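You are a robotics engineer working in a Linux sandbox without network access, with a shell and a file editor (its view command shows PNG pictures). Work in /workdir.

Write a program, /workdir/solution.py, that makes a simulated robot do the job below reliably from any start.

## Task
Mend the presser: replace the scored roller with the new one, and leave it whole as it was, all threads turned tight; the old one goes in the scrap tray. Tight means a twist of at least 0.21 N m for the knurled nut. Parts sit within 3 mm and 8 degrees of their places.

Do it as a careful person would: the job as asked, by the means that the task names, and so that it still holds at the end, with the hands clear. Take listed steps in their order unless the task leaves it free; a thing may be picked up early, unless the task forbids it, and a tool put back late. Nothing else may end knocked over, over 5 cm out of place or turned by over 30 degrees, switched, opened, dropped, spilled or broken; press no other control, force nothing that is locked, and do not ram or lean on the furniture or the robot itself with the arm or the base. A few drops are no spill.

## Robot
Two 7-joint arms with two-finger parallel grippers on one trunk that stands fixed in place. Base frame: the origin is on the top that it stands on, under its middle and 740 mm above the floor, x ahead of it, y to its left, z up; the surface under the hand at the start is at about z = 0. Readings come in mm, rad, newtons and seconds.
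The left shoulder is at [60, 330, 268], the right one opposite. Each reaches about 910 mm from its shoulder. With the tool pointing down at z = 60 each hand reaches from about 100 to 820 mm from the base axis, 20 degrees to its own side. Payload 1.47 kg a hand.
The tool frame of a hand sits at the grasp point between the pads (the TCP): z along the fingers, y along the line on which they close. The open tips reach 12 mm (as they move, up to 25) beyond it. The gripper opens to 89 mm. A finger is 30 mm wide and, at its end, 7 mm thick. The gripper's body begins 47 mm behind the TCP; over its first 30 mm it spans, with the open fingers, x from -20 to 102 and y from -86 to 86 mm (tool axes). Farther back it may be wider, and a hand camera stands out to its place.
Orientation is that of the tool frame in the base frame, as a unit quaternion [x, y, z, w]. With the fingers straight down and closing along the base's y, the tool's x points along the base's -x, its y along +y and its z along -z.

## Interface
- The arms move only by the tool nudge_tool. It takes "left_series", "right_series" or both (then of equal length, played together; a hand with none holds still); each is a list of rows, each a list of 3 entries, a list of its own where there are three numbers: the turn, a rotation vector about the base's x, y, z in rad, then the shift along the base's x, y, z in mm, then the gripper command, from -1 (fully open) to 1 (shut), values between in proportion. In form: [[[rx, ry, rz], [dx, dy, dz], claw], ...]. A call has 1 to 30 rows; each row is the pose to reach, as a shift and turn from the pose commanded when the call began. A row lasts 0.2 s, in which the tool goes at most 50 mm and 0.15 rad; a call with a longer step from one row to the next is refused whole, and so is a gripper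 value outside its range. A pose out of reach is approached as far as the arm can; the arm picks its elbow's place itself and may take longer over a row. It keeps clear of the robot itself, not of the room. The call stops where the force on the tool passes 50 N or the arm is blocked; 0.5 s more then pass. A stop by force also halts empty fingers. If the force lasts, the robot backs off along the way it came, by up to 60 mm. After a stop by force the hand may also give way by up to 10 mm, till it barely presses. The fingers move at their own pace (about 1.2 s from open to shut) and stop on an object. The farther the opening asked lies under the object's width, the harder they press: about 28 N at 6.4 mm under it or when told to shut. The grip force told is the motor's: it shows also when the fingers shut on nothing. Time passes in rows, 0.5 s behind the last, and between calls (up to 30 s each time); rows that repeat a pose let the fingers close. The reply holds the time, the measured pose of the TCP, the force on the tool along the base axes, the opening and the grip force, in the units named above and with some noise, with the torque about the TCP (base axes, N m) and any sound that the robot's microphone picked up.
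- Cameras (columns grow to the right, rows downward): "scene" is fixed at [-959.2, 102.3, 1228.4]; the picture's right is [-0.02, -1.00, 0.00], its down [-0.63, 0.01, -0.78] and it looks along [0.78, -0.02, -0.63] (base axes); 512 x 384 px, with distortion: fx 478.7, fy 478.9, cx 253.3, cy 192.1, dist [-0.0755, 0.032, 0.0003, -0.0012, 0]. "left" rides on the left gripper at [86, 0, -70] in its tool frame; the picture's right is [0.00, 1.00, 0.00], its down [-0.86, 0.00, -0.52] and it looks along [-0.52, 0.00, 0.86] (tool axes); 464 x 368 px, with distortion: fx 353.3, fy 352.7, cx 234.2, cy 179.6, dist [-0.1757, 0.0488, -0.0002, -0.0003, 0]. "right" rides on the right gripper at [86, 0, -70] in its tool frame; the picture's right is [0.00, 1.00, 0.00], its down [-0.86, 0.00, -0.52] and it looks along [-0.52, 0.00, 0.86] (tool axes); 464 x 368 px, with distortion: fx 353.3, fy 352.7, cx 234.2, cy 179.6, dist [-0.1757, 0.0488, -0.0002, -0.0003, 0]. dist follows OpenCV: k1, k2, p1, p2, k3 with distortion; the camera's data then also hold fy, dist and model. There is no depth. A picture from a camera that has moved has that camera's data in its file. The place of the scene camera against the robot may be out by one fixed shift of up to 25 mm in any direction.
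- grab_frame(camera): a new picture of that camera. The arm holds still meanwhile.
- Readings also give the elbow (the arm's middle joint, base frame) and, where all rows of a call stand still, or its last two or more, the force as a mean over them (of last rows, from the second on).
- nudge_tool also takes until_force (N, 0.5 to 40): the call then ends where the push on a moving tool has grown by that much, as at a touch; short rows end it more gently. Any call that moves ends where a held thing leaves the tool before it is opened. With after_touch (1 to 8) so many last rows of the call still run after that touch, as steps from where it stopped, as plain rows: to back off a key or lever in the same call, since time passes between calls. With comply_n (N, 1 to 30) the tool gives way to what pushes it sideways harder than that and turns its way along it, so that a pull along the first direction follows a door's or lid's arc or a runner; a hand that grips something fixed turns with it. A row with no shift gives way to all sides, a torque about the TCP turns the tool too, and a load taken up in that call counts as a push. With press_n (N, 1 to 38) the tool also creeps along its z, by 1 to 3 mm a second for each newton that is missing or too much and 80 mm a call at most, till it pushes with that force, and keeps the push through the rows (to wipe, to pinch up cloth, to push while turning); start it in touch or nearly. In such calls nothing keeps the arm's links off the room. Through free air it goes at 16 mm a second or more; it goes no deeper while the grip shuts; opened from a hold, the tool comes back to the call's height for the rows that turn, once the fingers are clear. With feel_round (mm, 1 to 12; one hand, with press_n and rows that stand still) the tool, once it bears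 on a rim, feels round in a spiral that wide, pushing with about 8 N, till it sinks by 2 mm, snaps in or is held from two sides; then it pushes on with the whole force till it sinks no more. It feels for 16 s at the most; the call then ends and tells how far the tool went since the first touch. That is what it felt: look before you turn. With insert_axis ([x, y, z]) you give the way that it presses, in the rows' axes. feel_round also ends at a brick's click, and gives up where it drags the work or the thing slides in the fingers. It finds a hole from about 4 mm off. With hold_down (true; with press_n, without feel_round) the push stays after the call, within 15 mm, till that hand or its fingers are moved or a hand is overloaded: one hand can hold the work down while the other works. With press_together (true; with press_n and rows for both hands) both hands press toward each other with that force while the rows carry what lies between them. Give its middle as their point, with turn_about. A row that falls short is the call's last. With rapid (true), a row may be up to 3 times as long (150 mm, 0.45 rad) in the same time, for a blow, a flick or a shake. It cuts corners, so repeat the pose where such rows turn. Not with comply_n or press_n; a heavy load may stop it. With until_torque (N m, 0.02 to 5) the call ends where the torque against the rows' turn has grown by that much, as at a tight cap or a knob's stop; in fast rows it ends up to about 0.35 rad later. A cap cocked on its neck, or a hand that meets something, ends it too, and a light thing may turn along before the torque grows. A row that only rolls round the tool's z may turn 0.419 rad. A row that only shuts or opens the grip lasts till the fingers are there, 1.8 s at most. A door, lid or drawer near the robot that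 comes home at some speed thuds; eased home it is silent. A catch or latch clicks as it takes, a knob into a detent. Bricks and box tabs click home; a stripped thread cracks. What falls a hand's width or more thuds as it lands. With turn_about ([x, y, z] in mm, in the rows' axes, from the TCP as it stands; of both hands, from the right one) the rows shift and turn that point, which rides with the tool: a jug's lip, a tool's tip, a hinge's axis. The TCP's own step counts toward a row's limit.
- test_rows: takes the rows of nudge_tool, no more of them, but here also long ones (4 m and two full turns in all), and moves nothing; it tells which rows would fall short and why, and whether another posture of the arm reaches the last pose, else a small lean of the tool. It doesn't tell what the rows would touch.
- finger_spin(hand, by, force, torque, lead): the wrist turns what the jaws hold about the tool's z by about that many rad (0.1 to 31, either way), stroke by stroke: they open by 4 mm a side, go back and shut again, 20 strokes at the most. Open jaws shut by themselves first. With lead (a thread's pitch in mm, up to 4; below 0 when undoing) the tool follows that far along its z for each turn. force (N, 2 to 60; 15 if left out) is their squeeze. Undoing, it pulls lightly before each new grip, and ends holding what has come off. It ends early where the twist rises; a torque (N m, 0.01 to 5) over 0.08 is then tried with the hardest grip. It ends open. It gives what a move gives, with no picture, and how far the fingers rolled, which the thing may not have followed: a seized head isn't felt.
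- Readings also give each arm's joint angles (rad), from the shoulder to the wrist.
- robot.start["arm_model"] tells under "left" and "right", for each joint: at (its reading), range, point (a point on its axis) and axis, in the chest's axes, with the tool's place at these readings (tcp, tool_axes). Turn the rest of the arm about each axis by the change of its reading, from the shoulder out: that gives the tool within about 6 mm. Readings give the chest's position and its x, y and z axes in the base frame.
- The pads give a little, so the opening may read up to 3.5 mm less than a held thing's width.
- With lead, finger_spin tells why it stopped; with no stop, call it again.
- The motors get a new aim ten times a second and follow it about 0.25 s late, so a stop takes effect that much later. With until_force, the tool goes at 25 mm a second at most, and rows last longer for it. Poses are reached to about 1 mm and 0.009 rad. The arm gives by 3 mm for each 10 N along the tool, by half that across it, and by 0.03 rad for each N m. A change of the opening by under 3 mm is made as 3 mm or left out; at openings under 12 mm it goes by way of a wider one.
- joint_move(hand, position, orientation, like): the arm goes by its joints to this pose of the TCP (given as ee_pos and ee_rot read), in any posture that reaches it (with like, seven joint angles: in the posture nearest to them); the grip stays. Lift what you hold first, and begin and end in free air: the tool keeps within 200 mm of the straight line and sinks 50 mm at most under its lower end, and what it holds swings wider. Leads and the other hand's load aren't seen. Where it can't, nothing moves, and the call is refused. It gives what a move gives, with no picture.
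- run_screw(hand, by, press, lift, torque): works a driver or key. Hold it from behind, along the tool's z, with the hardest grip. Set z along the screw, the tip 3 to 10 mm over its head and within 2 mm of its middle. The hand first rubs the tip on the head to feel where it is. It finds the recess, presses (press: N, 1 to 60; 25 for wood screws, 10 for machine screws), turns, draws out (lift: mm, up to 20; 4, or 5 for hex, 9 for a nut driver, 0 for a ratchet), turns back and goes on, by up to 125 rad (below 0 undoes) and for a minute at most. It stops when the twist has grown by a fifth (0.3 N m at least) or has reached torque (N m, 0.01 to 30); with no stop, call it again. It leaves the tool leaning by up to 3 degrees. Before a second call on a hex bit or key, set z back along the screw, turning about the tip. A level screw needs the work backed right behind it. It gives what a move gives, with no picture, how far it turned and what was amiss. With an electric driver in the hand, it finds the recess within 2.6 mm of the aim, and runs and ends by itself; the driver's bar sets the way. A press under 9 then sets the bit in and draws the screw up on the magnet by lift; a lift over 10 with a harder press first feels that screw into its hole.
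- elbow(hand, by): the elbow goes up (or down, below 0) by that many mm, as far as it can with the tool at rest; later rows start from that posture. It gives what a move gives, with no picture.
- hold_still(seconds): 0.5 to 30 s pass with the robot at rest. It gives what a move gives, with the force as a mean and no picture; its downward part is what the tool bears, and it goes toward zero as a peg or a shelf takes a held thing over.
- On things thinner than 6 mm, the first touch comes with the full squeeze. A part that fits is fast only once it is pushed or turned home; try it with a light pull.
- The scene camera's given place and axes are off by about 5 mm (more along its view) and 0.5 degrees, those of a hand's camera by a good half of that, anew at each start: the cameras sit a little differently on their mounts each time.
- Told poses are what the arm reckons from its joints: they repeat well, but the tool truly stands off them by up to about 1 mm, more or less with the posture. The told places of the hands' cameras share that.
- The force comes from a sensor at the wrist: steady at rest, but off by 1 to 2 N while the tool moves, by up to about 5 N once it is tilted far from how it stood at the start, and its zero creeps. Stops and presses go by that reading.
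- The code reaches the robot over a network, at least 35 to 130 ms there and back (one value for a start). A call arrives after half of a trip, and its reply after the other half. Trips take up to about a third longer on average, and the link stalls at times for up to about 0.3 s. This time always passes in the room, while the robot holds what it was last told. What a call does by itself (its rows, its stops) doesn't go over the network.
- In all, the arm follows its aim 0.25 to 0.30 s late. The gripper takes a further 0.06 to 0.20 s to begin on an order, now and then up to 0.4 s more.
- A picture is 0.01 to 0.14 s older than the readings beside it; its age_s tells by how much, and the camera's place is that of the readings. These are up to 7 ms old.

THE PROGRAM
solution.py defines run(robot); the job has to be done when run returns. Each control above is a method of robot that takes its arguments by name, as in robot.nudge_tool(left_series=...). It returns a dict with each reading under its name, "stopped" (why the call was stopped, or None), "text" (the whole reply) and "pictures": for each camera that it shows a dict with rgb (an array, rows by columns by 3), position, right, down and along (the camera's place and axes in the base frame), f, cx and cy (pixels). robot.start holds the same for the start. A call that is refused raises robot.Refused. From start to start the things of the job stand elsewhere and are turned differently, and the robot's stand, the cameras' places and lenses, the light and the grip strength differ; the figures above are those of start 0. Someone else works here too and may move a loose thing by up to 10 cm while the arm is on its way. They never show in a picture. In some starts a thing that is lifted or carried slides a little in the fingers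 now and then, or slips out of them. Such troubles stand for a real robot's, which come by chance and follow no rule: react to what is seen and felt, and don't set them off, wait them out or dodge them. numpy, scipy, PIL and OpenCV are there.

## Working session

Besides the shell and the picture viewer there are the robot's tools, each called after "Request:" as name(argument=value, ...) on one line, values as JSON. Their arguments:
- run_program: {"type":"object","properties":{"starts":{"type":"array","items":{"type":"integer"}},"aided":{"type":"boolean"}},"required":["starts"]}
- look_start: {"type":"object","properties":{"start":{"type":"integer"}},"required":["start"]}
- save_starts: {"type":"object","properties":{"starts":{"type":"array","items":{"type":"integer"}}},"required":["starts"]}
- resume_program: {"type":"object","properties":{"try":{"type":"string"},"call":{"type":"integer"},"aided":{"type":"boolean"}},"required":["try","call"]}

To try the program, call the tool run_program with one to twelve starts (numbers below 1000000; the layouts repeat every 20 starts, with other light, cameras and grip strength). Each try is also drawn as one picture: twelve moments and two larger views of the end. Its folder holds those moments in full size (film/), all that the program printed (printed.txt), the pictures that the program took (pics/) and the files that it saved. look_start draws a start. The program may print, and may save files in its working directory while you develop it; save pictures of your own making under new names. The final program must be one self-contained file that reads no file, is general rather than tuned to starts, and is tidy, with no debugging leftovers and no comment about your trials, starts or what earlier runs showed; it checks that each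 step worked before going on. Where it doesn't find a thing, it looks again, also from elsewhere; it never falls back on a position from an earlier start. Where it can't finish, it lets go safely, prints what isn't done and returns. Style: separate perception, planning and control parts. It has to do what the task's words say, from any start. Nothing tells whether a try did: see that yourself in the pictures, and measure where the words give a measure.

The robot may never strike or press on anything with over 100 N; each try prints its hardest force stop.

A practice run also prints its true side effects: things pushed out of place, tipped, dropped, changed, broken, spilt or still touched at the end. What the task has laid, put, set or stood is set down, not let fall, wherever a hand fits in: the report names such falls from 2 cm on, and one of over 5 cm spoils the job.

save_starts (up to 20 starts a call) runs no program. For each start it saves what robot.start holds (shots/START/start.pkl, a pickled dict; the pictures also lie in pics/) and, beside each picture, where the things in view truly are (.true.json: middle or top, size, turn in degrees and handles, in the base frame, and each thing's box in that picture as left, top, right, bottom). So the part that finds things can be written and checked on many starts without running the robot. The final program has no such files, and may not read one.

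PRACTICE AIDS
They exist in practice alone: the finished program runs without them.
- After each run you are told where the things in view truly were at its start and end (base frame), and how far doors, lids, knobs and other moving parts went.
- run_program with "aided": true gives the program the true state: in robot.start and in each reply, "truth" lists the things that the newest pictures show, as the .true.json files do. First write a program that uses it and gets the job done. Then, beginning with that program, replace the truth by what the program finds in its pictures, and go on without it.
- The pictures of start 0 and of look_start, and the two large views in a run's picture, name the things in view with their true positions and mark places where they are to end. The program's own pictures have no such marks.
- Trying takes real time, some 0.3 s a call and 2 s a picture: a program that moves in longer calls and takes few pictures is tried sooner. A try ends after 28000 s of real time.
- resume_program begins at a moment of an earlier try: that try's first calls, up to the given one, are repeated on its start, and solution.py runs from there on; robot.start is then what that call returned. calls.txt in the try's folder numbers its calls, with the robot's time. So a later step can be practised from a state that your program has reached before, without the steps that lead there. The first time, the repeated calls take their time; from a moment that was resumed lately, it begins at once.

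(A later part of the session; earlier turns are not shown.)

```bash
cd /workdir && cat src/c_plan.py
```

```text
# ======================================================================================
# Planning
# ======================================================================================

@dataclass
class Block:
    """An upright obstacle: a rectangle with rounded corners, from the table up to top."""
    centre: np.ndarray
    half: tuple
    yaw: float
    rounding: float
    top: float

    def level_gap(self, points):
        """Level distance of each point from the block's ground plan, below zero inside it."""
        offset = points[..., :2] - self.centre
        local = np.abs(offset @ unit(np.array([self.yaw, self.yaw + np.pi / 2])).T) - self.half
        return np.linalg.norm(np.maximum(local, 0), axis=-1) + np.minimum(local.max(-1), 0) - self.rounding

    def gap(self, points):
        return np.maximum(self.level_gap(points), points[..., 2] - self.top)


def post(centre, radius, top):
    return Block(np.array(centre[:2], float), (0, 0), 0.0, radius, top)


def level_gap(blocks, points):
    return np.min([block.level_gap(points) for block in blocks], axis=0)


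MAP_STEP = 5.0
UNKNOWN_TOP, WALL_TOP = 280.0, 400.0    # how high things on ground not seen to be bare may be: as a rule, and at most
WAY_MARGIN = 16.0
ARM_FEET = [post((60, 330), 65, 400), post((60, -330), 65, 400)]
MAST, MAST_FOOT, MAST_CLAMP = post((0, 0), 25, 700), post((0, 0), 47, 50), Block(np.array([-18.0, 0]), (92, 30), 0.0, 0, 108)
FOREARM_RADIUS = 48.0
ELBOW_BEND = 2.9                        # an arm that is asked to fold further swings its elbow aside
WRIST_BEND = 0.4                        # a wrist that is straighter may spin round
# Balls round the forearm: how far from the wrist, toward the elbow joint, along that joint and along the wrist joint.
FOREARM_BALLS = np.array([(back, 0, side * by_elbow, side * by_wrist) for side in (-1, 1) for back, by_elbow, by_wrist in
                          ((0, 0, 45), (70, 0, 45), (140, 0, 0), (220, 25, 0), (310, 55, 0))]
                         + [(FOREARM, 1, side * 90, 0) for side in (-1, 1)])
LEANS = (0.0, -0.17, 0.17, -0.3, 0.35, TAKING_LEAN, 0.5, LEAST_LEAN, 0.7, 0.9)
STANCE_TWISTS = np.radians(np.arange(-165, 166, 15))


@cache
def hand_outline(opening, leant):
    """Points on fingertips, links, body, camera and wrist, in the tool frame; a far leant wrist may stand out to any side."""
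    half = opening / 2
    layers = [(-15, 15, half - 9, half + 8, 22, 6), (-15, 15, half, half + 28, -12, 7), (-20, 20, 0, half + 42, -30, 15),
              (-20, 102, 0, 45, -PALM, 15), (-42, 115, 0, 50, -77, 20)]
    hand = [(x, side * y, z) for x0, x1, y0, y1, z, step in layers for side in (-1, 1)
            for x in np.linspace(x0, x1, int((x1 - x0) / 15) + 2) for y in np.linspace(y0, y1, int((y1 - y0) / step) + 2)]
    rings = [(48, 110)] + [(64, z) for z in np.arange(142, WRIST + 60, 32)] + [(85, WRIST - 30), (85, WRIST + 30)] * leant
    return np.array(hand + [(*(radius * unit(k * np.pi / 4)), -z) for radius, z in rings for k in range(8)])


def placed(outline, poses):
    """The points of an outline, given in the tool frame, at each of the poses."""
    return np.array([outline @ axes.T + point for point, axes in poses])


class Scene:
    """What has been seen: where the things are and where the table is bare."""

    def __init__(self):
        self.axle = self.beam_angle = self.tray = None
        self.axle_bare = False
        self.loose = {}                 # the poses of the parts that are off the presser
        self.last_seen = {}
        self.grid = level_grid(MIDDLE, 0, 700, MAP_STEP)
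        self.free = np.zeros(self.grid.shape[:2], bool)
        self.distances = np.full(self.grid.shape[:2], np.inf)

    def map_ground(self, views):
        """Leaves as unknown only the ground that was never seen to be bare or to be under a known thing."""
        self.free |= np.any([view.bare_behind(self.grid) for view in views], axis=0)
        self.free |= level_gap(self.fixtures() + self.loose_blocks(), self.grid) < 20
        unknown = cv2.morphologyEx((~self.free).astype(np.uint8), cv2.MORPH_OPEN, np.ones((5, 5)))
        self.distances = MAP_STEP * (cv2.distanceTransform(1 - unknown, cv2.DIST_L2, 5) - cv2.distanceTransform(unknown, cv2.DIST_L2, 5))

    def room(self, points):
        """Level distance of each point from unknown ground, below zero over it."""
        cells = np.clip(np.rint((points[..., :2] - self.grid[0, 0, :2]) / MAP_STEP), 0, len(self.grid) - 1).astype(int)
        return self.distances[cells[..., 1], cells[..., 0]]

    def presser(self):
        """The beam, its clamps and the axle with what is on it."""
        along = unit(self.beam_angle)
        beam = Block(self.axle + along * (BEAM_BACK + BEAM_FRONT) / 2, ((BEAM_FRONT - BEAM_BACK) / 2, BEAM_HALF_WIDTH),
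                     self.beam_angle, 0, BEAM_TOP)
        clamps = [Block(self.axle + along * way, CLAMP_HALF, self.beam_angle, 0, CLAMP_TOP) for way in CLAMPS]
        stack = [(10, STUD_TOP)] if self.axle_bare else [(OLD_ROLLER.radius, 105), (WASHER.radius, NUT.seat + NUT.height)]
        return [beam] + clamps + [post(self.axle, radius, top) for radius, top in stack]

    def tray_blocks(self):
        """The tray's floor and its four walls."""
        centre, yaw = self.tray
        walls = [Block(centre + TRAY_HALF[k % 2] * unit(yaw + k * np.pi / 2), (0, TRAY_HALF[1 - k % 2]),
                       yaw + k * np.pi / 2, 4, TRAY_RIM) for k in range(4)]
        return [Block(centre, tuple(TRAY_HALF), yaw, 0, TRAY_FLOOR)] + walls

    def fixtures(self):
        return ARM_FEET + [MAST, MAST_FOOT, MAST_CLAMP] + self.presser() + self.tray_blocks()

    def loose_blocks(self, without=None):
        return [post(pose.spot, pose.part.radius + pose.lying * pose.part.height / 4, pose.top)
                for pose in self.loose.values() if pose.part is not without]

    def surfaces(self):
        """The levels that a part may rest on, each with a test of whether points lie over it."""
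        beam, floor, axle = self.presser()[0], self.tray_blocks()[0], post(self.axle, OLD_ROLLER.radius, STUD_TOP)
        solids = ARM_FEET + [MAST_FOOT, beam, floor]
        return [(0.0, lambda points: (level_gap(solids, points) > 0) & (self.room(points) > -35)),
                (TRAY_FLOOR, lambda points: floor.level_gap(points) < 0),
                (BEAM_TOP, lambda points: (beam.level_gap(points) < 0) & (axle.level_gap(points) > 0))]

    def skyline(self, points):
        """Height of what stands near each point; a loose part counts wherever someone may have pushed it."""
        tops = [block.top * (block.level_gap(points) < 20) for block in self.fixtures() if block.top < HIGH]
        tops += [block.top * (block.level_gap(points) < 100) for block in self.loose_blocks()]
        return np.max(tops + [UNKNOWN_TOP * (self.room(points) < 12)], axis=0)

    def raise_way(self, arm, poses, floor):
        """Sets the poses of a way just high enough, and not under floor, for arm and load to clear all below them."""
        hands, level = placed(arm.outline, poses), poses[0][0][2]
        needed = np.maximum(np.minimum(level + (self.skyline(hands) + WAY_MARGIN - hands[..., 2]).max(1), HIGH), floor)
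        order = np.arange(len(poses))
        heights = np.maximum((needed - 35 * np.maximum(np.abs(order[:, None] - order) - 1, 0)).max(1), level - 35 * order)
        return [(at(point, z), axes) for (point, axes), z in zip(poses, heights)]

    def way(self, arm, spot, twist, lean, floor=0.0):
        """Poses to over a spot, just high enough for the things on the way and, with an empty hand, down to travel height."""
        level = [(arm.aim, arm.axes)] + arm.arc(at(spot, arm.aim[2]), twist, lean)
        if not arm.held:
            floor = np.linspace(max(arm.aim[2], TRAVEL_HEIGHT), TRAVEL_HEIGHT, len(level))
        way = self.raise_way(arm, level, floor)
        way = arm.line(way[0][0]) + way[1:]
        return way if arm.held else way + arm.line(at(spot, TRAVEL_HEIGHT), start=way[-1])

    def doubtful(self, arm, poses):
        """For each pose, whether the hand is close to something that may stand on unknown ground."""
        hands = placed(arm.outline, poses)
        return ((self.room(hands) < 12) & (hands[..., 2] < WALL_TOP)).any(1)

    def crowding(self, arm, poses):
        """By how much the forearm lacks room, also from the upper arm: at the worst place on a way, plus at its end."""
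        postures = np.array(list(arm.chain.follow(np.array(arm.read("joint angles")), poses)))
        balls = np.array([arm.chain.forearm(angles) for angles in postures])
        tops = np.where(FOREARM_BALLS[:, 0] > FOREARM / 2, WALL_TOP, UNKNOWN_TOP)
        gaps = [np.hypot(np.maximum(0, self.room(balls)), np.maximum(0, balls[..., 2] - tops))]
        gaps += [block.gap(balls) for block in self.presser()]
        lack = np.maximum(0, FOREARM_RADIUS + 15 - np.min(gaps, axis=(0, 2)))
        lack += 300 * (np.maximum(0, postures[:, 3] - ELBOW_BEND) + np.maximum(0, WRIST_BEND - postures[:, 5]))
        return lack.max() + lack[-1]


def best_first(costs, surcharge):
    """The choices in the order of cost plus surcharge; the surcharge, never negative, is reckoned only where it matters."""
    queue = sorted((cost, k, False, choice) for k, (choice, cost) in enumerate(costs.items()))
    while queue:
        cost, k, final, choice = heappop(queue)
        if final:
            yield choice
        else:
            heappush(queue, (cost + surcharge(*choice), k, True, choice))


def stretch_cost(arm, spot):
    """Low where an arm works at ease; close to its foot the elbow swings far out behind."""
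    radius = distance(spot, arm.base)
    return 2.0 * max(0, 245 - radius) + 0.02 * abs(radius - 380) + 0.5 * max(0, radius - 620)


def stance_costs(scene, arm, blocks, point, twists, lean, opening):
    """For each twist, how cramped the arm is among the blocks with its TCP at point; infinite where it does not fit."""
    tools = [tool_axes(arm.azimuth(point) + twist, lean) for twist in twists]
    hands = placed(hand_outline(opening, bool(lean > FAR_LEAN)), product([point], tools))
    known = np.min([block.gap(hands) for block in blocks], axis=(0, 2))
    room = scene.room(hands).min(-1)
    gaps = np.minimum(known, room)
    shoulder = np.linalg.norm(hands[..., :2] - arm.base * [1, -1], axis=-1).min(-1)
    stretch = np.array([stretch_cost(arm, point - WRIST * tool[:, 2]) for tool in tools])
    costs = (np.maximum(0, 25 - gaps) + 15 * np.maximum(0, 3 - gaps) + np.maximum(0, 20 - room)
             + 0.5 * np.maximum(0, 160 - shoulder) + 3 * np.abs(twists) + stretch)
    fits = (known > -8) & (room > -25) & (stretch < 110) if lean <= max(LEANS) else (gaps > 12) & (stretch < 40)
    return np.where(fits & (shoulder > 80) & (np.abs(twists) < 3.0), costs, np.inf)


@dataclass(frozen=True)
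class Stance:
    """A way to take a part: with which arm, how turned and leant, and by what hold."""
    arm: "Arm"
    twist: float
    lean: float
    hold: Hold

    def point(self, pose):
        return pose.grip_point(self.hold, self.lean)

    def likeness(self, other, spot):
        """From 0 for stances whose jaws close along different lines at that spot to 1 for the same stance."""
        turn = self.arm.azimuth(spot) + self.twist - other.arm.azimuth(spot) - other.twist
        same_side = self.arm is other.arm and np.cos(turn) > 0
        same_line = abs(np.sin(turn)) < 0.4 and self.hold.aside == other.hold.aside
        return same_line * (2 + same_side + (self.lean == other.lean) + (self.hold == other.hold)) / 5


def rank_stances(scene, arms, pose):
    """Ways to take a part in that pose, each with its cost."""
    costs, part, blocks = {}, pose.part, scene.fixtures() + scene.loose_blocks(pose.part)
    for arm, lean, hold in product(arms, LEANS, pose.holds()):
        point = pose.grip_point(hold, lean)
        azimuth = arm.azimuth(point)
        twists = wrap(pose.yaw + hold.skew - azimuth + np.arange(2) * np.pi) if pose.lying else STANCE_TWISTS
        for twist, cost in zip(twists, stance_costs(scene, arm, blocks, point, twists, lean, part.opening - hold.narrower)):
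            if next_lean := pose.righting_lean(azimuth + twist, lean):
                cost += 200 * max(0, lean - FAR_LEAN, next_lean - FAR_LEAN) + 60 * max(0, TAKING_LEAN - min(lean, next_lean)) - 60
            elif lean:
                cost += 100 * abs(lean) + 40 * (not pose.fallen)
            if cost < np.inf:
                costs[Stance(arm, twist, lean, hold)] = cost + hold.cost
    return costs


def rank_parking(scene, arm, taker, lean):
    """Costs of laying the held part, with that lean, on bare spots where taker gets it, by (spot, twist, lean).

    A fallen part that is laid as it is needs room for the hand that is to stand it up.
    """
    part, spots = arm.held, level_grid(scene.axle, 0, 360, 30.0).reshape(-1, 3)[:, :2]
    scrap = post(scene.tray[0], OLD_ROLLER.radius + 5, TRAY_FLOOR + OLD_ROLLER.height)
    blocks = scene.fixtures() + scene.loose_blocks(part) + [scrap]
    room, gaps = scene.room(spots), level_gap(blocks, spots)
    cramp = np.maximum(0, 200 - level_gap(ARM_FEET + [MAST], spots))
    spot_costs = 0.15 * np.maximum(0, 130 - room) + 0.5 * np.maximum(0, 75 - gaps) + 0.3 * cramp
    for end in (arm.aim[:2], scene.axle):
        over_things = ramp(-level_gap(blocks, np.linspace(spots, end, 12)), -70, -10).mean(0)
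        spot_costs += (0.05 + 0.1 * over_things) * np.linalg.norm(spots - end, axis=-1)
    bare = (spots[:, 0] > 90) & (room > 65) & (gaps > part.radius + 30)
    twists, costs = np.radians(np.arange(-120, 121, 30)), {}
    for k in sorted(np.flatnonzero(bare), key=lambda k: spot_costs[k]):
        spot = tuple(spots[k])
        if len(costs) < 200 and stretch_cost(taker, spot) < 10:
            stances = stance_costs(scene, arm, blocks, at(spot, arm.hang_at(lean)), twists, lean, arm.release_opening)
            if arm.load_fallen and lean != arm.load_lean:
                taking, righting = (stance_costs(scene, arm, blocks, at(spot, 40), wrap(twists + arm.load_yaw), next_lean, part.opening)
                                    for next_lean in (TAKING_LEAN, FAR_LEAN))
                stances += 150 + taking + np.minimum(righting, 100)
            costs |= {(spot, twist, lean): spot_costs[k] + cost + 2 * abs(twist - arm.twist)
                      for twist, cost in zip(twists, stances) if cost < np.inf}
    return costs


def longest_run(values, allowed):
    """First and last value of the longest unbroken run of allowed ones."""
    runs = [[value for value, _ in run] for ok, run in groupby(zip(values, allowed), lambda pair: pair[1]) if ok]
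    run = max(runs, key=len, default=[0.0])
    return run[0], run[-1]


class HoleSearch:
    """Keeps the odds of where a bore lies against its pin while tries come down beside it."""

    def __init__(self, play, spread):
        steps = np.arange(-5, 5.1, 0.2)
        self.grid = np.stack(np.meshgrid(steps, steps), -1)
        self.odds = (1 + (self.grid ** 2).sum(-1) / (2 * spread ** 2)) ** -2
        self.play = play

    def missed(self, offset):
        self.odds *= np.where(np.linalg.norm(self.grid - offset, axis=-1) < self.play, 0.15, 1)

    def best(self):
        chance = cv2.GaussianBlur(self.odds, (0, 0), 2.5 * self.play)
        return self.grid[np.unravel_index(chance.argmax(), chance.shape)]
```

```bash
cd /workdir && cat src/d_arm.py; cat chk.sh tl.sh
```

```text
# ======================================================================================
# Control: one arm
# ======================================================================================

class Chain:
    """The joints of one arm, used to name a posture and to foresee where the forearm will be."""

    def __init__(self, start, side):
        model, chest = start["arm_model"][side], np.array(start["chest position"])
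        self.readings, self.axes, self.limits = np.array(model["at"]), np.array(model["axis"]), np.array(model["range"]).T
        self.points, self.tcp = np.array(model["point"]) + chest, np.array(model["tcp"]) + chest
        self.tool = np.array(model["tool_axes"]).T

    def forward(self, angles):
        """A point on each joint's axis, those axes, the TCP and the tool's axes."""
        turn, shift, joints = np.eye(3), np.zeros(3), []
        turns = Rotation.from_rotvec(self.axes * (angles - self.readings)[:, None]).as_matrix()
        for axis, point, joint in zip(self.axes, self.points, turns):
            joints.append((turn @ point + shift, turn @ axis))
            shift, turn = shift + turn @ (point - joint @ point), turn @ joint
        return *np.swapaxes(joints, 0, 1), turn @ self.tcp + shift, turn @ self.tool

    def error(self, angles, point, axes):
        tcp, tool = self.forward(angles)[2:]
        return np.r_[(point - tcp) / 300, Rotation.from_matrix(axes @ tool.T).as_rotvec()]

    def upright_posture(self, point, azimuth, twist, lean):
        """Joint angles for a pose of the tool, with the elbow straight above the arm."""
        angles = np.array([self.axes[0, 2] * azimuth, 0, 0, 0, 1.3, 0])
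        for share in (0, 0.5, 1):
            axes = tool_axes(azimuth + share * twist, share * lean)
            angles[1:3] = -0.3, 2
            angles = least_squares(lambda free: self.error(np.insert(free, 2, 0), point, axes), angles,
                                   bounds=([-7, -7, 0.6, -7, -7, -7], 7)).x
        return np.insert(angles, 2, 0)

    def follow(self, angles, poses):
        """The joint angles at each of the poses, for an arm that turns its joints as little as it can."""
        for pose in poses:
            free = np.ones(len(angles), bool)
            for _ in range(2):
                points, axes, tcp, _ = self.forward(angles)
                rates = np.vstack([np.cross(axes, tcp - points).T / 300, axes.T]) * free
                wanted = angles + rates.T @ np.linalg.solve(rates @ rates.T + 1e-3 * np.eye(6), self.error(angles, *pose))
                angles = np.clip(wanted, *self.limits)
                free = angles == wanted
            yield angles

    def forearm(self, angles):
        """Middles of the balls that enclose the forearm, in the order of FOREARM_BALLS."""
        points, axes = self.forward(angles)[:2]
        back = axes[4] * np.sign(axes[4] @ (points[3] - points[5]))
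        return points[5] + FOREARM_BALLS @ [back, points[3] - points[5] - FOREARM * back, axes[3], axes[5]]


def blend(start, end, count):
    """That many poses in even steps from one pose, which is left out, to another."""
    (p0, a0), (p1, a1) = start, end
    turn = Rotation.from_matrix(a1 @ a0.T).as_rotvec()
    return [(p0 + (p1 - p0) * k, Rotation.from_rotvec(turn * k).as_matrix() @ a0) for k in np.arange(1, count + 1) / count]


def way_passed(poses, point, axes):
    """The way through the poses in fine steps, as far as the one that lies nearest to a measured pose."""
    way = poses[:1] + [pose for start, end in zip(poses, poses[1:]) for pose in blend(start, end, 20)]
    return way[:1 + np.argmin([np.sum((p - point) ** 2) + 2000 * np.sum((a - axes) ** 2) for p, a in way])]


class Arm:
    """Moves one hand, keeping track of the pose that it was last told."""

    def __init__(self, robot, side):
        self.robot, self.side = robot, side
        self.chain = Chain(robot.start, side)
        self.base = self.chain.points[0, :2]
        self.rest_point = at(self.base + [175, 70 * np.sign(self.base[1])], REST_HEIGHT)
        self.mount = np.zeros(6)        # shift and turn of the camera against its told place
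        self.axle = None                # where this arm's own readings put the axle
        self.twists = (0.0, 0.0)        # between which it can work at the axle
        self.table_tint = None
        self.claw, self.held, self.held_width = -1.0, None, 0.0
        self.load = np.zeros((0, 3))    # points on the held part, in the tool frame
        self.load_yaw = None            # from the heading to one that suits righting the part, if it was taken fallen
        self.load_lean = None           # that rights the part as it is held now
        self.offset = np.zeros(3)       # of the held part's axis from the TCP, in the tool frame
        self.adopt(robot.start)

    def read(self, name):
        return self.reply[f"{self.side}_{name}"]

    @property
    def tcp(self):
        return np.array(self.read("ee_pos"), float)

    @property
    def tool(self):
        return Rotation.from_quat(self.read("ee_rot")).as_matrix()

    @property
    def heading(self):
        return np.arctan2(self.axes[0, 1], -self.axes[1, 1])

    @property
    def twist(self):
        return wrap(self.heading - self.azimuth(self.aim))

    @property
    def lean(self):
        return np.arcsin(self.axes[2, 0])

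    @property
    def mid_twist(self):
        return sum(self.twists) / 2

    @property
    def stroke(self):
        return self.twists[1] - self.twists[0]

    @property
    def climb(self):
        """How far the nut travels along its thread in one stroke."""
        return self.stroke * THREAD_PITCH / (2 * np.pi)

    @property
    def hang(self):
        return self.hang_at(self.lean)

    @property
    def underside(self):
        return self.tcp[2] - self.hang

    @property
    def resting(self):
        return np.linalg.norm(self.aim - self.rest_point) < 10

    @property
    def outline(self):
        """Points on the hand and on its load, also as that would hang after sliding down in the fingers."""
        hand = hand_outline(self.read("grip_width"), leant=True)
        return np.vstack([hand, self.load, self.load - self.held.height / 3 * self.axes[2]]) if self.held else hand

    @property
    def over_stud(self):
        """Height of the TCP at which the held part is clear of the stud even if it has slid down."""
        return STUD_TOP + self.hang + self.held.height / 3 + 4

    @property
    def load_fallen(self):
        return self.load_yaw is not None

    @property
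    def release_opening(self):
        return min(FULL_OPENING, max(self.held.opening, self.held_width + 18))

    @property
    def grips(self):
        return self.read("grip_width") > 0.45 * self.held_width

    @property
    def has_slid(self):
        return self.read("grip_width") < self.held_width - 2.5

    @property
    def holds_well(self):
        return abs(self.lean) < 0.1 and not self.load_fallen and self.hang < self.held.grip + 8

    def hang_at(self, lean):
        """How far the held part reaches below the TCP when the hand has that lean."""
        return -(self.load @ tool_axes(0, lean)[2]).min()

    def azimuth(self, point):
        return np.arctan2(point[1] - self.base[1], point[0] - self.base[0])

    def adopt(self, reply):
        """Takes the measured pose as the commanded one, as the robot does after a stop."""
        self.reply = reply
        self.aim, self.axes = self.tcp, self.tool

    def rows(self, poses):
        return {f"{self.side}_series": [
            [Rotation.from_matrix(axes @ self.axes.T).as_rotvec().tolist(), (point - self.aim).tolist(), self.claw]
            for point, axes in poses]}

    def play(self, poses, **options):
        """Runs through the poses; tells whether a guard among the options ended the move."""
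        for first in range(0, len(poses), 30):
            batch = poses[first:first + 30]
            self.reply = self.robot.nudge_tool(**self.rows(batch), **options)
            stopped, short = self.reply["stopped"] or "", "out of reach" in self.reply["text"]
            passed = way_passed([(self.aim, self.axes)] + batch, self.tcp, self.tool) if stopped else []
            if short or "measured one" in stopped or "feel_round" in options:
                self.adopt(self.reply)
            elif stopped:
                self.aim, self.axes = passed[-1]
            else:
                self.aim, self.axes = batch[-1]
            if "press_n" in options:
                self.aim = at(self.aim, self.tcp[2])
            self.check_hold()
            if "asked" in stopped or stopped and "feel_round" in options:
                return True
            if "blocked" in stopped:
                self.back_off(passed[::-7][:9])
            if stopped or short and np.linalg.norm(self.aim - batch[-1][0]) > 3:
                raise Blocked(f"the {self.side} arm stopped: {stopped or 'out of reach'}")
        return False

    def back_off(self, poses):
        """Frees a blocked arm: goes back through the poses and sets the elbow upright."""
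        self.robot.nudge_tool(**self.rows(blend((self.aim, self.axes), poses[0], 3) + poses[1:]))
        self.adopt(self.robot.elbow(hand=self.side, by=200))

    def check_hold(self):
        if self.held and (not self.grips or "left the tool" in (self.reply["stopped"] or "")):
            part, self.held = self.held, None
            raise Lost(part, self.tcp[:2])

    def line(self, point, step=35.0, start=None):
        origin, axes = start or (self.aim, self.axes)
        count = max(1, int(np.ceil(np.linalg.norm(point - origin) / step)))
        return [(origin + (point - origin) * k / count, axes) for k in range(1, count + 1)]

    def arc(self, point, twist=0.0, lean=0.0, coarse=1):
        """Poses on a way round the arm's foot, so that the hand never cuts across it."""
        old = np.array([distance(self.aim, self.base), self.azimuth(self.aim), self.aim[2], self.twist, self.lean])
        new = np.array([distance(point, self.base), self.azimuth(point), point[2], twist, lean])
        out, around, up, twisting, leaning = new - old
        count = int(np.ceil(max(0.1, np.linalg.norm([out, around * max(old[0], new[0]), up]) / 32,
                                np.hypot(around + twisting, leaning) / 0.13) / coarse))
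        return [(at(self.base + r * unit(a), z), tool_axes(a + t, l))
                for r, a, z, t, l in np.linspace(old, new, count + 1)[1:]]

    def slide(self, point, step=35.0, **options):
        return self.play(self.line(point, step), **options)

    def rise(self, z, step=25.0):
        if self.aim[2] < z - 1:
            self.slide(at(self.aim, z), step)

    def lower(self, z, force=5.0, step=4.0):
        """Goes straight down to z; tells whether something was touched on the way."""
        return self.slide(at(self.aim, z), step, until_force=force)

    def glide(self, poses, gently=False):
        askew = Rotation.from_matrix(poses[0][1] @ self.axes.T).magnitude()
        poses = blend((self.aim, self.axes), poses[0], 1 + int(askew / 0.14)) + poses[1:]
        if self.play(poses, **({"until_force": 10} if gently else {})):
            raise Blocked(f"the {self.side} hand met something on its way")
        self.aim = self.aim + 0.15 * (self.tcp - self.aim)     # in free air a lasting difference is drift

    def swing(self, point, twist=0.0, lean=0.0):
        self.glide(self.arc(point, twist, lean))

    def roll(self, angle, climb=0.0, step=0.3, **options):
        """Turns about the upright axis of what the jaws hold, rising by climb on the way."""
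        pivot, count = self.aim + self.axes @ self.offset, int(np.ceil(abs(angle) / step))
        turns = [(tool_axes(self.heading + angle * k), k) for k in np.arange(1, count + 1) / count]
        return self.play([(pivot - axes @ self.offset + [0, 0, climb * k], axes) for axes, k in turns], **options)

    def can_play(self, poses):
        some = [poses[k] for k in np.linspace(0, len(poses) - 1, min(len(poses), 30)).round().astype(int)]
        return "every row is in reach" in self.robot.test_rows(**self.rows(some))["text"]

    def reaches(self, point, twist, lean=0.0, leeway=0.0):
        """Whether the hand gets to point by a swing at travel height and a way straight down, with leeway round both."""
        poses = self.arc(at(point, TRAVEL_HEIGHT), twist, lean, coarse=4)
        top, axes = poses[-1]
        descent = np.vstack([[top] * 3, np.linspace(top, point, 12), [point] * 3])
        return self.can_play(poses + [(stop + at(leeway * unit(k * np.pi / 2), 0), axes) for k, stop in enumerate(descent)])

    def get_clear(self, z=TRAVEL_HEIGHT):
        """Rises to z, stepping aside where the robot's own body is in the way, and rights a wound wrist or a strayed elbow."""
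        angles = self.read("joint angles")
        wound = self.lean > FAR_LEAN or np.cos(angles[4]) < 0 and angles[5] < 0
        body = min(ARM_FEET + [MAST], key=lambda block: block.level_gap(self.aim))
        for aside in [None] + [self.aim[:2] - body.centre, MIDDLE - self.aim[:2]] * 2:
            with suppress(Blocked):
                if aside is not None:
                    self.slide(self.aim + at(30 * aside / np.linalg.norm(aside), 0), 5, until_force=8)
                self.rise(SURVEY_HEIGHT if wound else z)
                break
        else:
            wound = True
        if wound:
            note("  wound", self.side, angles)
            self.unwind(self.rest_point)
        self.raise_elbow()

    def raise_elbow(self, allowed=0.35):
        """Sets the elbow upright if the upper arm slants aside by more than is allowed."""
        angles = self.read("joint angles")
        if abs(np.sin(angles[1]) * np.sin(angles[2])) > allowed:
            self.reply = self.robot.elbow(hand=self.side, by=200)
            note("  elbow", self.side, angles, self.read("joint angles"), self.tcp - self.aim)

    def unwind(self, point, twist=0.0, lean=0.0):
        """Goes to a pose high up by the joints, with the elbow upright."""
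        azimuth = self.azimuth(point)
        axes = tool_axes(azimuth + twist, lean)
        self.reply = self.robot.joint_move(
            hand=self.side, position=point.tolist(), orientation=Rotation.from_matrix(axes).as_quat().tolist(),
            like=self.chain.upright_posture(point, azimuth, twist, lean).tolist())
        if self.reply["stopped"]:
            self.adopt(self.reply)
            self.check_hold()
            raise Blocked(f"the {self.side} arm stopped: {self.reply['stopped']}")
        self.aim, self.axes = point, axes
        self.check_hold()

    def soar(self, point, twist=0.0, lean=0.0):
        """Goes to a pose high up: by the joints, which keeps the elbow in, or else by a swing."""
        self.get_clear(HIGH)
        try:
            self.unwind(point, twist, lean)
        except self.robot.Refused:
            note("  refused", self.side, self.aim, point, twist, lean)
            self.swing(point, twist, lean)

    def rest(self):
        """Goes high up beside the trunk, out of the other arm's way."""
        if not self.resting:
            self.soar(self.rest_point)

    def open(self, width):
        self.held, self.offset = None, np.zeros(3)
        self.claw = max(-1.0, 1 - 2 * width / FULL_OPENING)
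        self.play([(self.aim, self.axes)])

    def grasp(self, pose):
        """Shuts the jaws on a part in that pose; tells whether they stopped at its width."""
        part, self.claw = pose.part, 1.0
        widths = [2 * part.face - 6, 2 * part.radius + 1.5] + [part.height - 5, part.height + 9] * pose.lying
        self.play([(self.aim, self.axes)] * 3)
        note("  grasp", part.name, self.read("grip_width")) if pose.lying or not min(widths) < self.read("grip_width") < max(widths) else None
        if min(widths) < self.read("grip_width") < max(widths):
            pose = pose.squared(self.tcp, self.heading)
            self.held, self.held_width = part, self.read("grip_width")
            self.load = (pose.surface() - self.tcp) @ tool_axes(self.heading, self.lean)
            self.load_yaw = pose.yaw - self.heading if pose.lying else 0.0 if pose.upturned else None
            self.load_lean = pose.righting_lean(self.heading, self.lean)
            self.offset = np.array([(pose.spot - self.tcp[:2]) @ unit(self.heading), 0, 0])
        return self.held is part

    def look(self):
        self.reply = self.robot.hold_still(seconds=0.5)
        self.check_hold()
        picture = self.robot.grab_frame(camera=self.side)["pictures"][self.side]
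        view = View(picture, self.mount, self.table_tint)
        self.table_tint = view.table_tint
        return view
# chk.sh RUN : things the run report does not show
for d in runs/$1_*; do echo "$(basename $d): $(grep -c 'slipped from' $d/log.txt) slips; $(grep 'in hand knurled' $d/log.txt | tail -1 | grep -o 'tilt [0-9]*'); $(grep ' tight ' $d/log.txt | tail -1 | cut -d' ' -f3-4); $(grep -E 'now (leaflet|scrap tray|spindle)' $d/log.txt | sed -E 's/ +/ /g; s/\.00//g' | tail -2 | tr '\n' ' ') $(grep -o 'the [a-z ]* leant on something, up to [0-9]* N' $d/log.txt | tr '\n' ';')"; done
# tl.sh RUN_START [from] [to] : short log of recoveries
sh lg.sh $1 ${2:-0} 400 | awk -v n=${3:-99999} '$1<=n' | grep -v -E "confirm|see .* \[\[-?[0-2]\.[0-9]+ -?[0-2]\.[0-9]+\]| hold |in hand|now leaflet|TROUBLE the (left|right) arm|grasp new roller 5[5-7]" | sed -E 's/\(the readings are from after the stop\)//; s/stopped in row/row/; s/the force on the tool passed its limit at//; s/the arm was blocked \(forearm on something outside\)/blocked/; s/new roller/NR/; s/([0-9]{2,})\.[0-9]{2}/\1/g; s/ hand out of reach, approached as far as the arm can//; s/\(1 is at the shoulder\)//; s/ was \[.*//' | cut -c1-170
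```

Request:
run_program(starts=[156,141,161,167,164,168,169,171,174,175,177,178])

```text
start 156: the program ran to its end; ended at 722 s after 421 calls; force stops 0; side effects: none; picture: runs/046_start156/film.png
truly, at the start (base frame, mm): roller middle [102.0, -128.0, 35.0], turned 28.0 degrees; retaining washer middle [188.0, 10.0, 131.0], turned -135.0 degrees; knurled nut middle [188.0, 10.0, 144.0], turned -135.0 degrees; scored roller middle [188.0, 10.0, 91.0], turned -135.0 degrees; scrap top [306.0, 146.0, 4.0], turned -166.0 degrees; scrap tray middle [306.0, 146.0, 20.0], turned -166.0 degrees
truly, at the end (base frame, mm): roller middle [188.0, 10.0, 91.0], turned 15.0 degrees; retaining washer middle [188.0, 10.0, 131.0], turned -120.0 degrees; knurled nut middle [188.0, 10.0, 144.0], turned -98.0 degrees; scored roller middle [307.0, 146.0, 39.0], turned -138.0 degrees; scrap top [306.0, 146.0, 4.0], turned -166.0 degrees
The nut is tightened with 0.38 N m.

start 141: the program ran to its end; ended at 839 s after 578 calls; force stops 0; side effects: none; picture: runs/046_start141/film.png
truly, at the start (base frame, mm): roller middle [116.0, -169.0, 35.0], turned -19.0 degrees; retaining washer middle [188.0, 10.0, 131.0], turned -135.0 degrees; knurled nut middle [188.0, 10.0, 144.0], turned -135.0 degrees; scored roller middle [188.0, 10.0, 91.0], turned -135.0 degrees; scrap top [309.0, 215.0, 4.0], turned -119.0 degrees; leaflet middle [521.0, 99.0, 133.0], turned -136.0 degrees; scrap tray middle [309.0, 215.0, 20.0], turned -119.0 degrees
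truly, at the end (base frame, mm): roller middle [188.0, 10.0, 91.0], turned -29.0 degrees; retaining washer middle [188.0, 10.0, 131.0], turned -145.0 degrees; knurled nut middle [188.0, 10.0, 144.0], turned -98.0 degrees; scored roller middle [307.0, 215.0, 39.0], turned -82.0 degrees; scrap top [309.0, 215.0, 4.0], turned -119.0 degrees
Trouble: the knurled nut slipped from the hand.
The nut is tightened with 0.38 N m.

start 161: the program ran to its end; ended at 797 s after 585 calls; force stops 0; side effects: none; picture: runs/046_start161/film.png
truly, at the start (base frame, mm): roller middle [116.0, -169.0, 35.0], turned -19.0 degrees; retaining washer middle [188.0, 10.0, 131.0], turned -135.0 degrees; knurled nut middle [188.0, 10.0, 144.0], turned -135.0 degrees; scored roller middle [188.0, 10.0, 91.0], turned -135.0 degrees; scrap top [309.0, 215.0, 4.0], turned -119.0 degrees; leaflet middle [521.0, 99.0, 133.0], turned -136.0 degrees; scrap tray middle [309.0, 215.0, 20.0], turned -119.0 degrees
truly, at the end (base frame, mm): roller middle [188.0, 10.0, 91.0], turned -51.0 degrees; retaining washer middle [188.0, 10.0, 131.0], turned 160.0 degrees; knurled nut middle [188.0, 10.0, 144.0], turned -52.0 degrees; scored roller middle [307.0, 215.0, 39.0], turned -82.0 degrees; scrap top [309.0, 215.0, 4.0], turned -119.0 degrees
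The nut is tightened with 0.46 N m.

start 167: the program ran to its end; ended at 831 s after 628 calls; force stops 0; side effects: none; picture: runs/046_start167/film.png
truly, at the start (base frame, mm): roller middle [58.0, -144.0, 35.0], turned 129.0 degrees; retaining washer middle [188.0, 10.0, 131.0], turned -135.0 degrees; knurled nut middle [188.0, 10.0, 144.0], turned -135.0 degrees; scored roller middle [188.0, 10.0, 91.0], turned -135.0 degrees; scrap top [354.0, 105.0, 4.0], turned -95.0 degrees; scrap tray middle [354.0, 105.0, 20.0], turned -95.0 degrees; leaflet middle [642.0, 58.0, 133.0], turned -135.0 degrees
truly, at the end (base frame, mm): roller middle [188.0, 10.0, 91.0], turned -158.0 degrees; retaining washer middle [188.0, 10.0, 131.0], turned -152.0 degrees; knurled nut middle [188.0, 10.0, 144.0], turned -100.0 degrees; scored roller middle [352.0, 107.0, 39.0], turned -114.0 degrees; scrap top [354.0, 105.0, 4.0], turned -95.0 degrees
Trouble: the knurled nut slipped from the hand.
The nut is tightened with 0.44 N m.

start 164: the program ran to its end; ended at 743 s after 413 calls; force stops 0; side effects: none; picture: runs/046_start164/film.png
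truly, at the start (base frame, mm): roller middle [190.0, -135.0, 35.0], turned 150.0 degrees; retaining washer middle [259.0, 81.0, 131.0], turned -135.0 degrees; knurled nut middle [259.0, 81.0, 144.0], turned -135.0 degrees; scored roller middle [259.0, 81.0, 91.0], turned -135.0 degrees; scrap top [394.0, 298.0, 4.0], turned -114.0 degrees; leaflet middle [688.0, 129.0, 133.0], turned -122.0 degrees; scrap tray middle [394.0, 298.0, 20.0], turned -114.0 degrees
truly, at the end (base frame, mm): roller middle [259.0, 81.0, 91.0], turned 174.0 degrees; retaining washer middle [259.0, 80.0, 131.0], turned -115.0 degrees; knurled nut middle [259.0, 81.0, 144.0], turned -15.0 degrees; scored roller middle [394.0, 299.0, 39.0], turned -114.0 degrees
The nut is tightened with 0.49 N m.

start 168: the program ran to its end; ended at 913 s after 561 calls; force stops 0; side effects: none; picture: runs/046_start168/film.png
truly, at the start (base frame, mm): roller middle [93.0, -66.0, 35.0], turned 67.0 degrees; retaining washer middle [188.0, 10.0, 131.0], turned -135.0 degrees; knurled nut middle [188.0, 10.0, 144.0], turned -135.0 degrees; scored roller middle [188.0, 10.0, 91.0], turned -135.0 degrees; scrap top [410.0, 145.0, 4.0], turned -110.0 degrees; scrap tray middle [410.0, 145.0, 20.0], turned -110.0 degrees; leaflet middle [624.0, 33.0, 133.0], turned -141.0 degrees
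truly, at the end (base frame, mm): roller middle [188.0, 10.0, 91.0], turned 31.0 degrees; retaining washer middle [187.0, 10.0, 131.0], turned -146.0 degrees; knurled nut middle [188.0, 10.0, 144.0], turned 24.0 degrees
Trouble: the new roller slipped from the hand.
Trouble: the retaining washer slipped from the hand.
The nut is tightened with 0.41 N m.

start 169: the program ran to its end; ended at 700 s after 391 calls; force stops 0; side effects: none; picture: runs/046_start169/film.png
truly, at the start (base frame, mm): roller middle [237.0, -166.0, 35.0], turned -167.0 degrees; retaining washer middle [259.0, 81.0, 131.0], turned -135.0 degrees; knurled nut middle [259.0, 81.0, 144.0], turned -135.0 degrees; scored roller middle [259.0, 81.0, 91.0], turned -135.0 degrees; scrap top [443.0, 185.0, 4.0], turned -121.0 degrees; scrap tray middle [443.0, 185.0, 20.0], turned -121.0 degrees; leaflet middle [664.0, 91.0, 133.0], turned -130.0 degrees
truly, at the end (base frame, mm): roller middle [259.0, 80.0, 91.0], turned -147.0 degrees; retaining washer middle [259.0, 80.0, 131.0], turned 160.0 degrees; knurled nut middle [259.0, 81.0, 144.0], turned -39.0 degrees; scored roller middle [442.0, 185.0, 39.0], turned -84.0 degrees; scrap top [443.0, 185.0, 4.0], turned -121.0 degrees
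The nut is tightened with 0.46 N m.

start 171: the program ran to its end; ended at 704 s after 391 calls; force stops 0; side effects: none; picture: runs/046_start171/film.png
truly, at the start (base frame, mm): roller middle [266.0, -132.0, 35.0], turned 55.0 degrees; retaining washer middle [259.0, 81.0, 131.0], turned -135.0 degrees; knurled nut middle [259.0, 81.0, 144.0], turned -135.0 degrees; scored roller middle [259.0, 81.0, 91.0], turned -135.0 degrees; scrap tray middle [268.0, 251.0, 20.0], turned -109.0 degrees; leaflet middle [660.0, 101.0, 133.0], turned -144.0 degrees
truly, at the end (base frame, mm): roller middle [259.0, 80.0, 91.0], turned 69.0 degrees; retaining washer middle [259.0, 80.0, 131.0], turned -126.0 degrees; knurled nut middle [259.0, 81.0, 144.0], turned -82.0 degrees; scored roller middle [266.0, 252.0, 39.0], turned -168.0 degrees
Trouble: the retaining washer slipped from the hand.
The nut is tightened with 0.38 N m.

start 174: the program ran to its end; ended at 695 s after 398 calls; force stops 0; side effects: none; picture: runs/046_start174/film.png
truly, at the start (base frame, mm): roller middle [172.0, -142.0, 35.0], turned 137.0 degrees; retaining washer middle [188.0, 10.0, 131.0], turned -135.0 degrees; knurled nut middle [188.0, 10.0, 144.0], turned -135.0 degrees; scored roller middle [188.0, 10.0, 91.0], turned -135.0 degrees; scrap top [390.0, 130.0, 4.0], turned -149.0 degrees; scrap tray middle [390.0, 130.0, 20.0], turned -149.0 degrees; leaflet middle [640.0, 78.0, 133.0], turned -140.0 degrees
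truly, at the end (base frame, mm): roller middle [188.0, 10.0, 91.0], turned 143.0 degrees; retaining washer middle [188.0, 10.0, 131.0], turned 155.0 degrees; knurled nut middle [188.0, 10.0, 144.0], turned 53.0 degrees; scored roller middle [389.0, 129.0, 39.0], turned 2.0 degrees; scrap top [390.0, 130.0, 4.0], turned -149.0 degrees
The nut is tightened with 0.38 N m.

start 175: the program ran to its end; ended at 878 s after 535 calls; force stops 0; side effects: none; picture: runs/046_start175/film.png
truly, at the start (base frame, mm): roller middle [116.0, 19.0, 35.0], turned -136.0 degrees; retaining washer middle [330.0, 151.0, 131.0], turned -135.0 degrees; knurled nut middle [330.0, 151.0, 144.0], turned -135.0 degrees; scored roller middle [330.0, 151.0, 91.0], turned -135.0 degrees; scrap top [418.0, 287.0, 4.0], turned -111.0 degrees; scrap tray middle [418.0, 287.0, 20.0], turned -111.0 degrees
truly, at the end (base frame, mm): roller middle [330.0, 152.0, 91.0], turned -86.0 degrees; retaining washer middle [330.0, 151.0, 131.0], turned -168.0 degrees; knurled nut middle [330.0, 151.0, 144.0], turned -103.0 degrees; scored roller middle [416.0, 288.0, 39.0], turned -124.0 degrees; scrap top [418.0, 287.0, 4.0], turned -111.0 degrees; spindle grease tin middle [193.0, -504.0, 33.0], turned -121.0 degrees
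Trouble: the retaining washer slipped from the hand.
The nut is tightened with 0.45 N m.

start 177: the program ran to its end; ended at 746 s after 395 calls; force stops 0; side effects: none; picture: runs/046_start177/film.png
truly, at the start (base frame, mm): roller middle [267.0, -168.0, 35.0], turned -23.0 degrees; retaining washer middle [259.0, 81.0, 131.0], turned -135.0 degrees; knurled nut middle [259.0, 81.0, 144.0], turned -135.0 degrees; scored roller middle [259.0, 81.0, 91.0], turned -135.0 degrees; scrap top [400.0, 238.0, 4.0], turned -166.0 degrees; scrap tray middle [400.0, 238.0, 20.0], turned -166.0 degrees
truly, at the end (base frame, mm): roller middle [258.0, 80.0, 91.0], turned -2.0 degrees; retaining washer middle [259.0, 81.0, 131.0], turned -112.0 degrees; knurled nut middle [259.0, 81.0, 144.0], turned 36.0 degrees; scored roller middle [401.0, 239.0, 39.0], turned -139.0 degrees; scrap top [400.0, 238.0, 4.0], turned -166.0 degrees
The nut is tightened with 0.45 N m.

start 178: the program ran to its end; ended at 744 s after 423 calls; force stops 0; side effects: none; picture: runs/046_start178/film.png
truly, at the start (base frame, mm): roller middle [155.0, -149.0, 35.0], turned -160.0 degrees; retaining washer middle [188.0, 10.0, 131.0], turned -135.0 degrees; knurled nut middle [188.0, 10.0, 144.0], turned -135.0 degrees; scored roller middle [188.0, 10.0, 91.0], turned -135.0 degrees; scrap top [293.0, 179.0, 4.0], turned -140.0 degrees; scrap tray middle [293.0, 179.0, 20.0], turned -140.0 degrees; leaflet middle [568.0, 13.0, 133.0], turned -125.0 degrees
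truly, at the end (base frame, mm): roller middle [188.0, 10.0, 91.0], turned -147.0 degrees; retaining washer middle [188.0, 9.0, 131.0], turned -153.0 degrees; knurled nut middle [188.0, 10.0, 144.0], turned -73.0 degrees; scored roller middle [293.0, 179.0, 39.0], turned -105.0 degrees; scrap top [293.0, 179.0, 4.0], turned -140.0 degrees
The nut is tightened with 0.39 N m.
```

```bash
cd /workdir && sh chk.sh 046 && cp -r src src_046
```

```text
046_start141: 1 slips; ; tight 0.38;  
046_start156: 0 slips; ; tight 0.38;  
046_start161: 0 slips; ; tight 0.46;  
046_start164: 0 slips; ; tight 0.49;  
046_start167: 1 slips; ; tight 0.44;  
046_start168: 2 slips; ; tight 0.41;  
046_start169: 0 slips; ; tight 0.46;  
046_start171: 1 slips; ; tight 0.38;  
046_start174: 0 slips; ; tight 0.38;  
046_start175: 1 slips; ; tight 0.45;  
046_start177: 0 slips; ; tight 0.45;  
046_start178: 0 slips; ; tight 0.39;  
```

View /workdir/runs/046_start168/film.png

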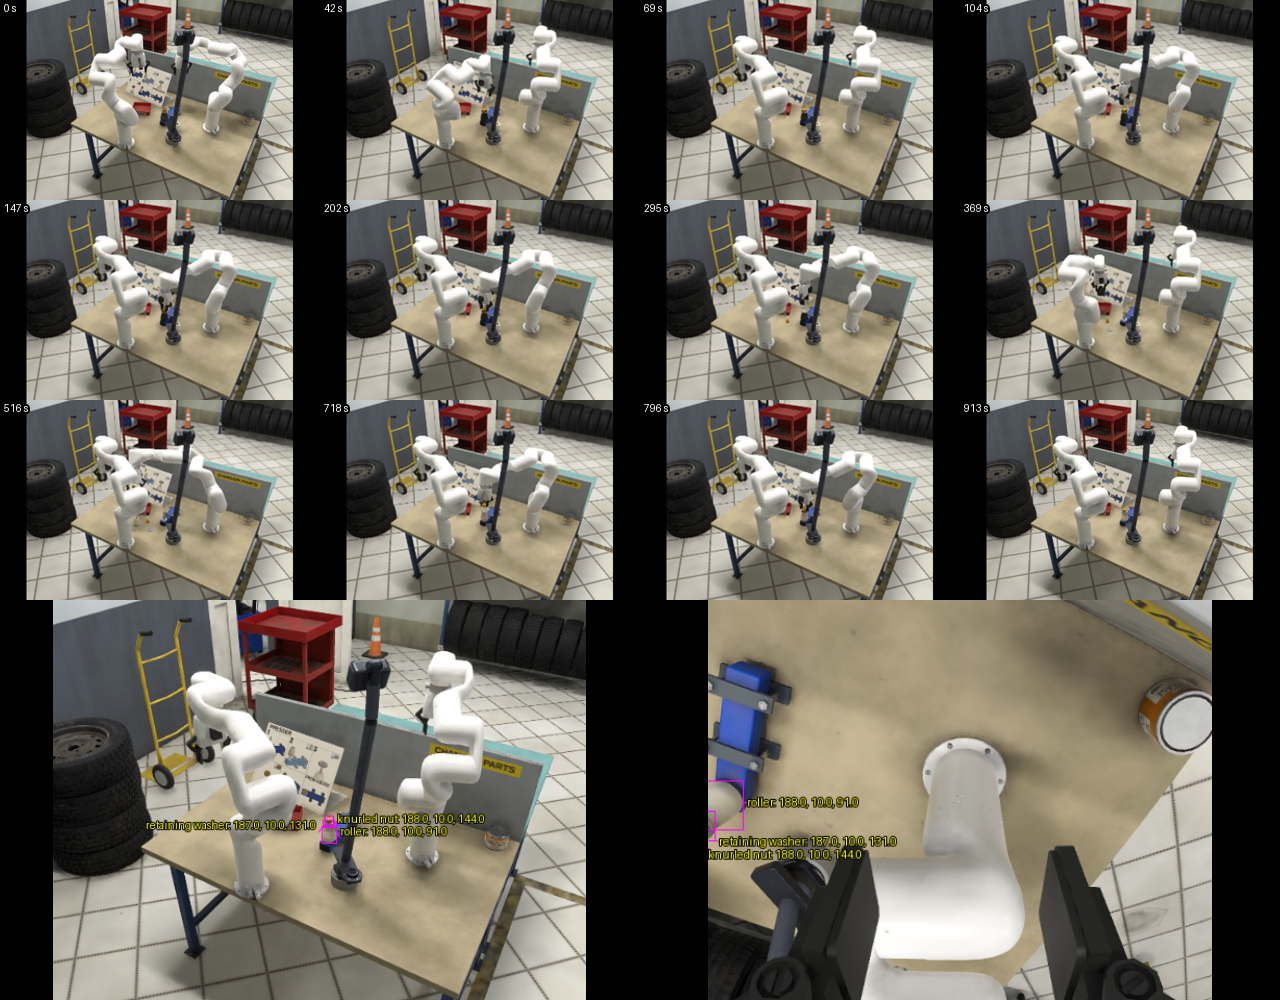

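```bash
cd /workdir && grep -n -B3 -A1 " dark " runs/046_start168/log.txt | cut -c1-200; ls runs/046_start168/pics | grep png | tr '\n' ' '; cat sh.py; cat src/z_dev.py
```

```text
34-213 360s   gently 4 10
35-219 376s down scored roller True 0.10
36-223 381s stance scored roller left 0.52 0.00 0.00 5.93 0.00 [406.00 146.00] 16
37:227 385s    dark 2896
38-227 385s STEP fitting the new roller
000_left.png 000_right.png 000_scene.png 010_left.png 014_left.png 020_right.png 025_right.png 029_right.png 061_left.png 064_left.png 068_left.png 071_left.png 075_left.png 079_left.png 082_left.png 090_right.png 093_right.png 097_right.png 100_right.png 104_right.png 108_right.png 111_right.png 120_right.png 203_right.png 206_right.png 226_right.png 229_right.png 236_left.png 263_left.png 269_left.png 275_left.png 279_left.png 283_left.png 297_left.png 307_left.png 312_left.png 316_left.png 358_right.png 362_right.png 367_right.png 388_right.png 394_right.png 398_right.png 402_right.png 411_right.png 415_right.png 419_right.png 438_right.png 441_right.png 448_right.png 454_right.png 458_right.png 469_right.png 474_right.png 481_right.png 486_right.png 490_right.png 500_right.png 510_right.png 513_right.png 519_right.png 524_right.png 528_right.png 540_right.png 611_right.png import sys,pickle,cv2,numpy as np
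# sh.py RUN first last [cols scale]
S=pickle.load(open(f'runs/{sys.argv[1]}/shots.pkl','rb')); a,b=int(sys.argv[2]),int(sys.argv[3]); cols=int(sys.argv[4]) if len(sys.argv)>4 else 5; sc=float(sys.argv[5]) if len(sys.argv)>5 else .7
T=[]
for d in S:
    if a<=d['n']<=b:
        im=cv2.resize(cv2.imdecode(d['rgb'],1)[...,::-1],None,fx=sc,fy=sc,interpolation=cv2.INTER_AREA)
        cv2.putText(im,f"{d['n']} {d['side'][0]} {d['fn']} z{d['pos'][2]:.0f}",(3,14),0,.45,(0,255,255),1); T.append(im)
while len(T)%cols: T.append(np.zeros_like(T[0]))
cv2.imwrite('pics/m.png',np.vstack([np.hstack(T[i:i+cols]) for i in range(0,len(T),cols)]))


# ---- development only ----
import pickle, sys, traceback
LOG = []; SHOTS = []; STATE = dict(clock=0, step='', n=0, things={})
def fmt(x):
    if isinstance(x, (float, np.floating)): return '%.2f' % x
    if isinstance(x, (np.ndarray, list, tuple)): return '[' + ' '.join(fmt(y) for y in x) + ']'
    return str(x)
def note(*a):
    if a[0] == 'STEP': STATE['step'] = a[1]
    LOG.append('%d %.0fs ' % (STATE['n'], STATE['clock']) + ' '.join(fmt(x) for x in a))
class Spy:
    def __init__(s, robot): s.r = robot; s.start = robot.start; s.Refused = robot.Refused
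    def __getattr__(s, name):
        def call(**kw):
            o = getattr(s.r, name)(**kw); STATE['n'] += 1; STATE['clock'] = o.get('clock', STATE['clock'])
            side = kw.get('hand') or kw.get('camera') or ('left' if 'left_series' in kw else 'right')
            odd = [l for l in o['text'].split('\n') if any(k in l for k in ('leant', 'sound', 'heard', 'microphone', 'out of reach', 'fall short', 'slid', 'slip'))]
            if name == 'test_rows': odd = []; STATE['fails'] = STATE.get('fails', 0) + ('fall short' in o['text'])
            f = sys._getframe(1).f_locals.get('self')
            if isinstance(f, Arm) and name in ('nudge_tool', 'hold_still'):
                side = f.side; w = o[side + '_grip_width']
                if f.held and STATE.get('w') and abs(w - STATE['w']) > (1.9 if f.held is NUT else 0.9): note('  ! width', STATE['w'], '->', w, f.held.name, o[side + '_ee_pos'])
                STATE["w"] = w if f.claw == 1 else None
            if (o.get('stopped') and 'as was asked' not in o['stopped']) or odd or name == 'finger_spin':
                note('  >', name, side, o.get('stopped'), odd[:2], o.get(side + '_ee_pos'), o.get(side + '_grip_width'), o.get('fingers rolled', ''))
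            for sd in ('left', 'right'):
                e = o.get(sd + '_elbow')
                if e and (e[0] - e[1]) / 1.414 > 430 and name != 'test_rows' and STATE.get('e') != [round(x) for x in e]: STATE['e'] = [round(x) for x in e]; note('  ELBOW NEAR', sd, name, e)
            if name == 'joint_move' and np.abs(np.subtract(o[side + '_joint angles'], kw['like'])).max() > 0.3: note('  posture', side, kw['position'], kw['like'], o[side + '_joint angles'])
            if name == 'grab_frame':
                d = dict(o['pictures'][side]); f = sys._getframe(2); arm = sys._getframe(1).f_locals['self']
                d.update(side=side, n=STATE['n'], step=STATE['step'], fn=f.f_code.co_name, truth=o.get('truth'), pos=arm.tcp, rot=arm.read('ee_rot'), w=arm.read('grip_width'),
                         mount=arm.mount, tint=arm.table_tint, held=arm.held and arm.held.name, hang=arm.held and arm.hang, axle=arm.axle, q=arm.read('joint angles'))
                d['rgb'] = cv2.imencode('.png', d['rgb'])[1]; SHOTS.append(d)
                for t in o.get('truth') or []:
                    if 'centre' not in t: continue
                    old = STATE['things'].get(t['name']); mine = d['held'] and d['held'].replace('new ', '') == t['name']
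                    if mine: note('    in hand', t['name'], np.round((np.array(t['centre']) - d['pos']) @ Rotation.from_quat(d['rot']).as_matrix(), 1), 'tilt', t['tilt'], 'w', d['w'])
                    elif old and (np.abs(np.subtract(old['centre'], t['centre'])).max() > 2 or abs(old['tilt'] - t['tilt']) > 3): note('    now', t['name'], t['centre'], 'tilt', t['tilt'], 'was', old['centre'])
                    STATE['things'][t['name']] = t
            return o
        return call
real_run = run
def run(robot):
    try: real_run(Spy(robot))
    except BaseException: print(traceback.format_exc()[-1500:])
    finally:
        open('log.txt', 'w').write('\n'.join(LOG) + '\n'); pickle.dump(SHOTS, open('shots.pkl', 'wb'))
```

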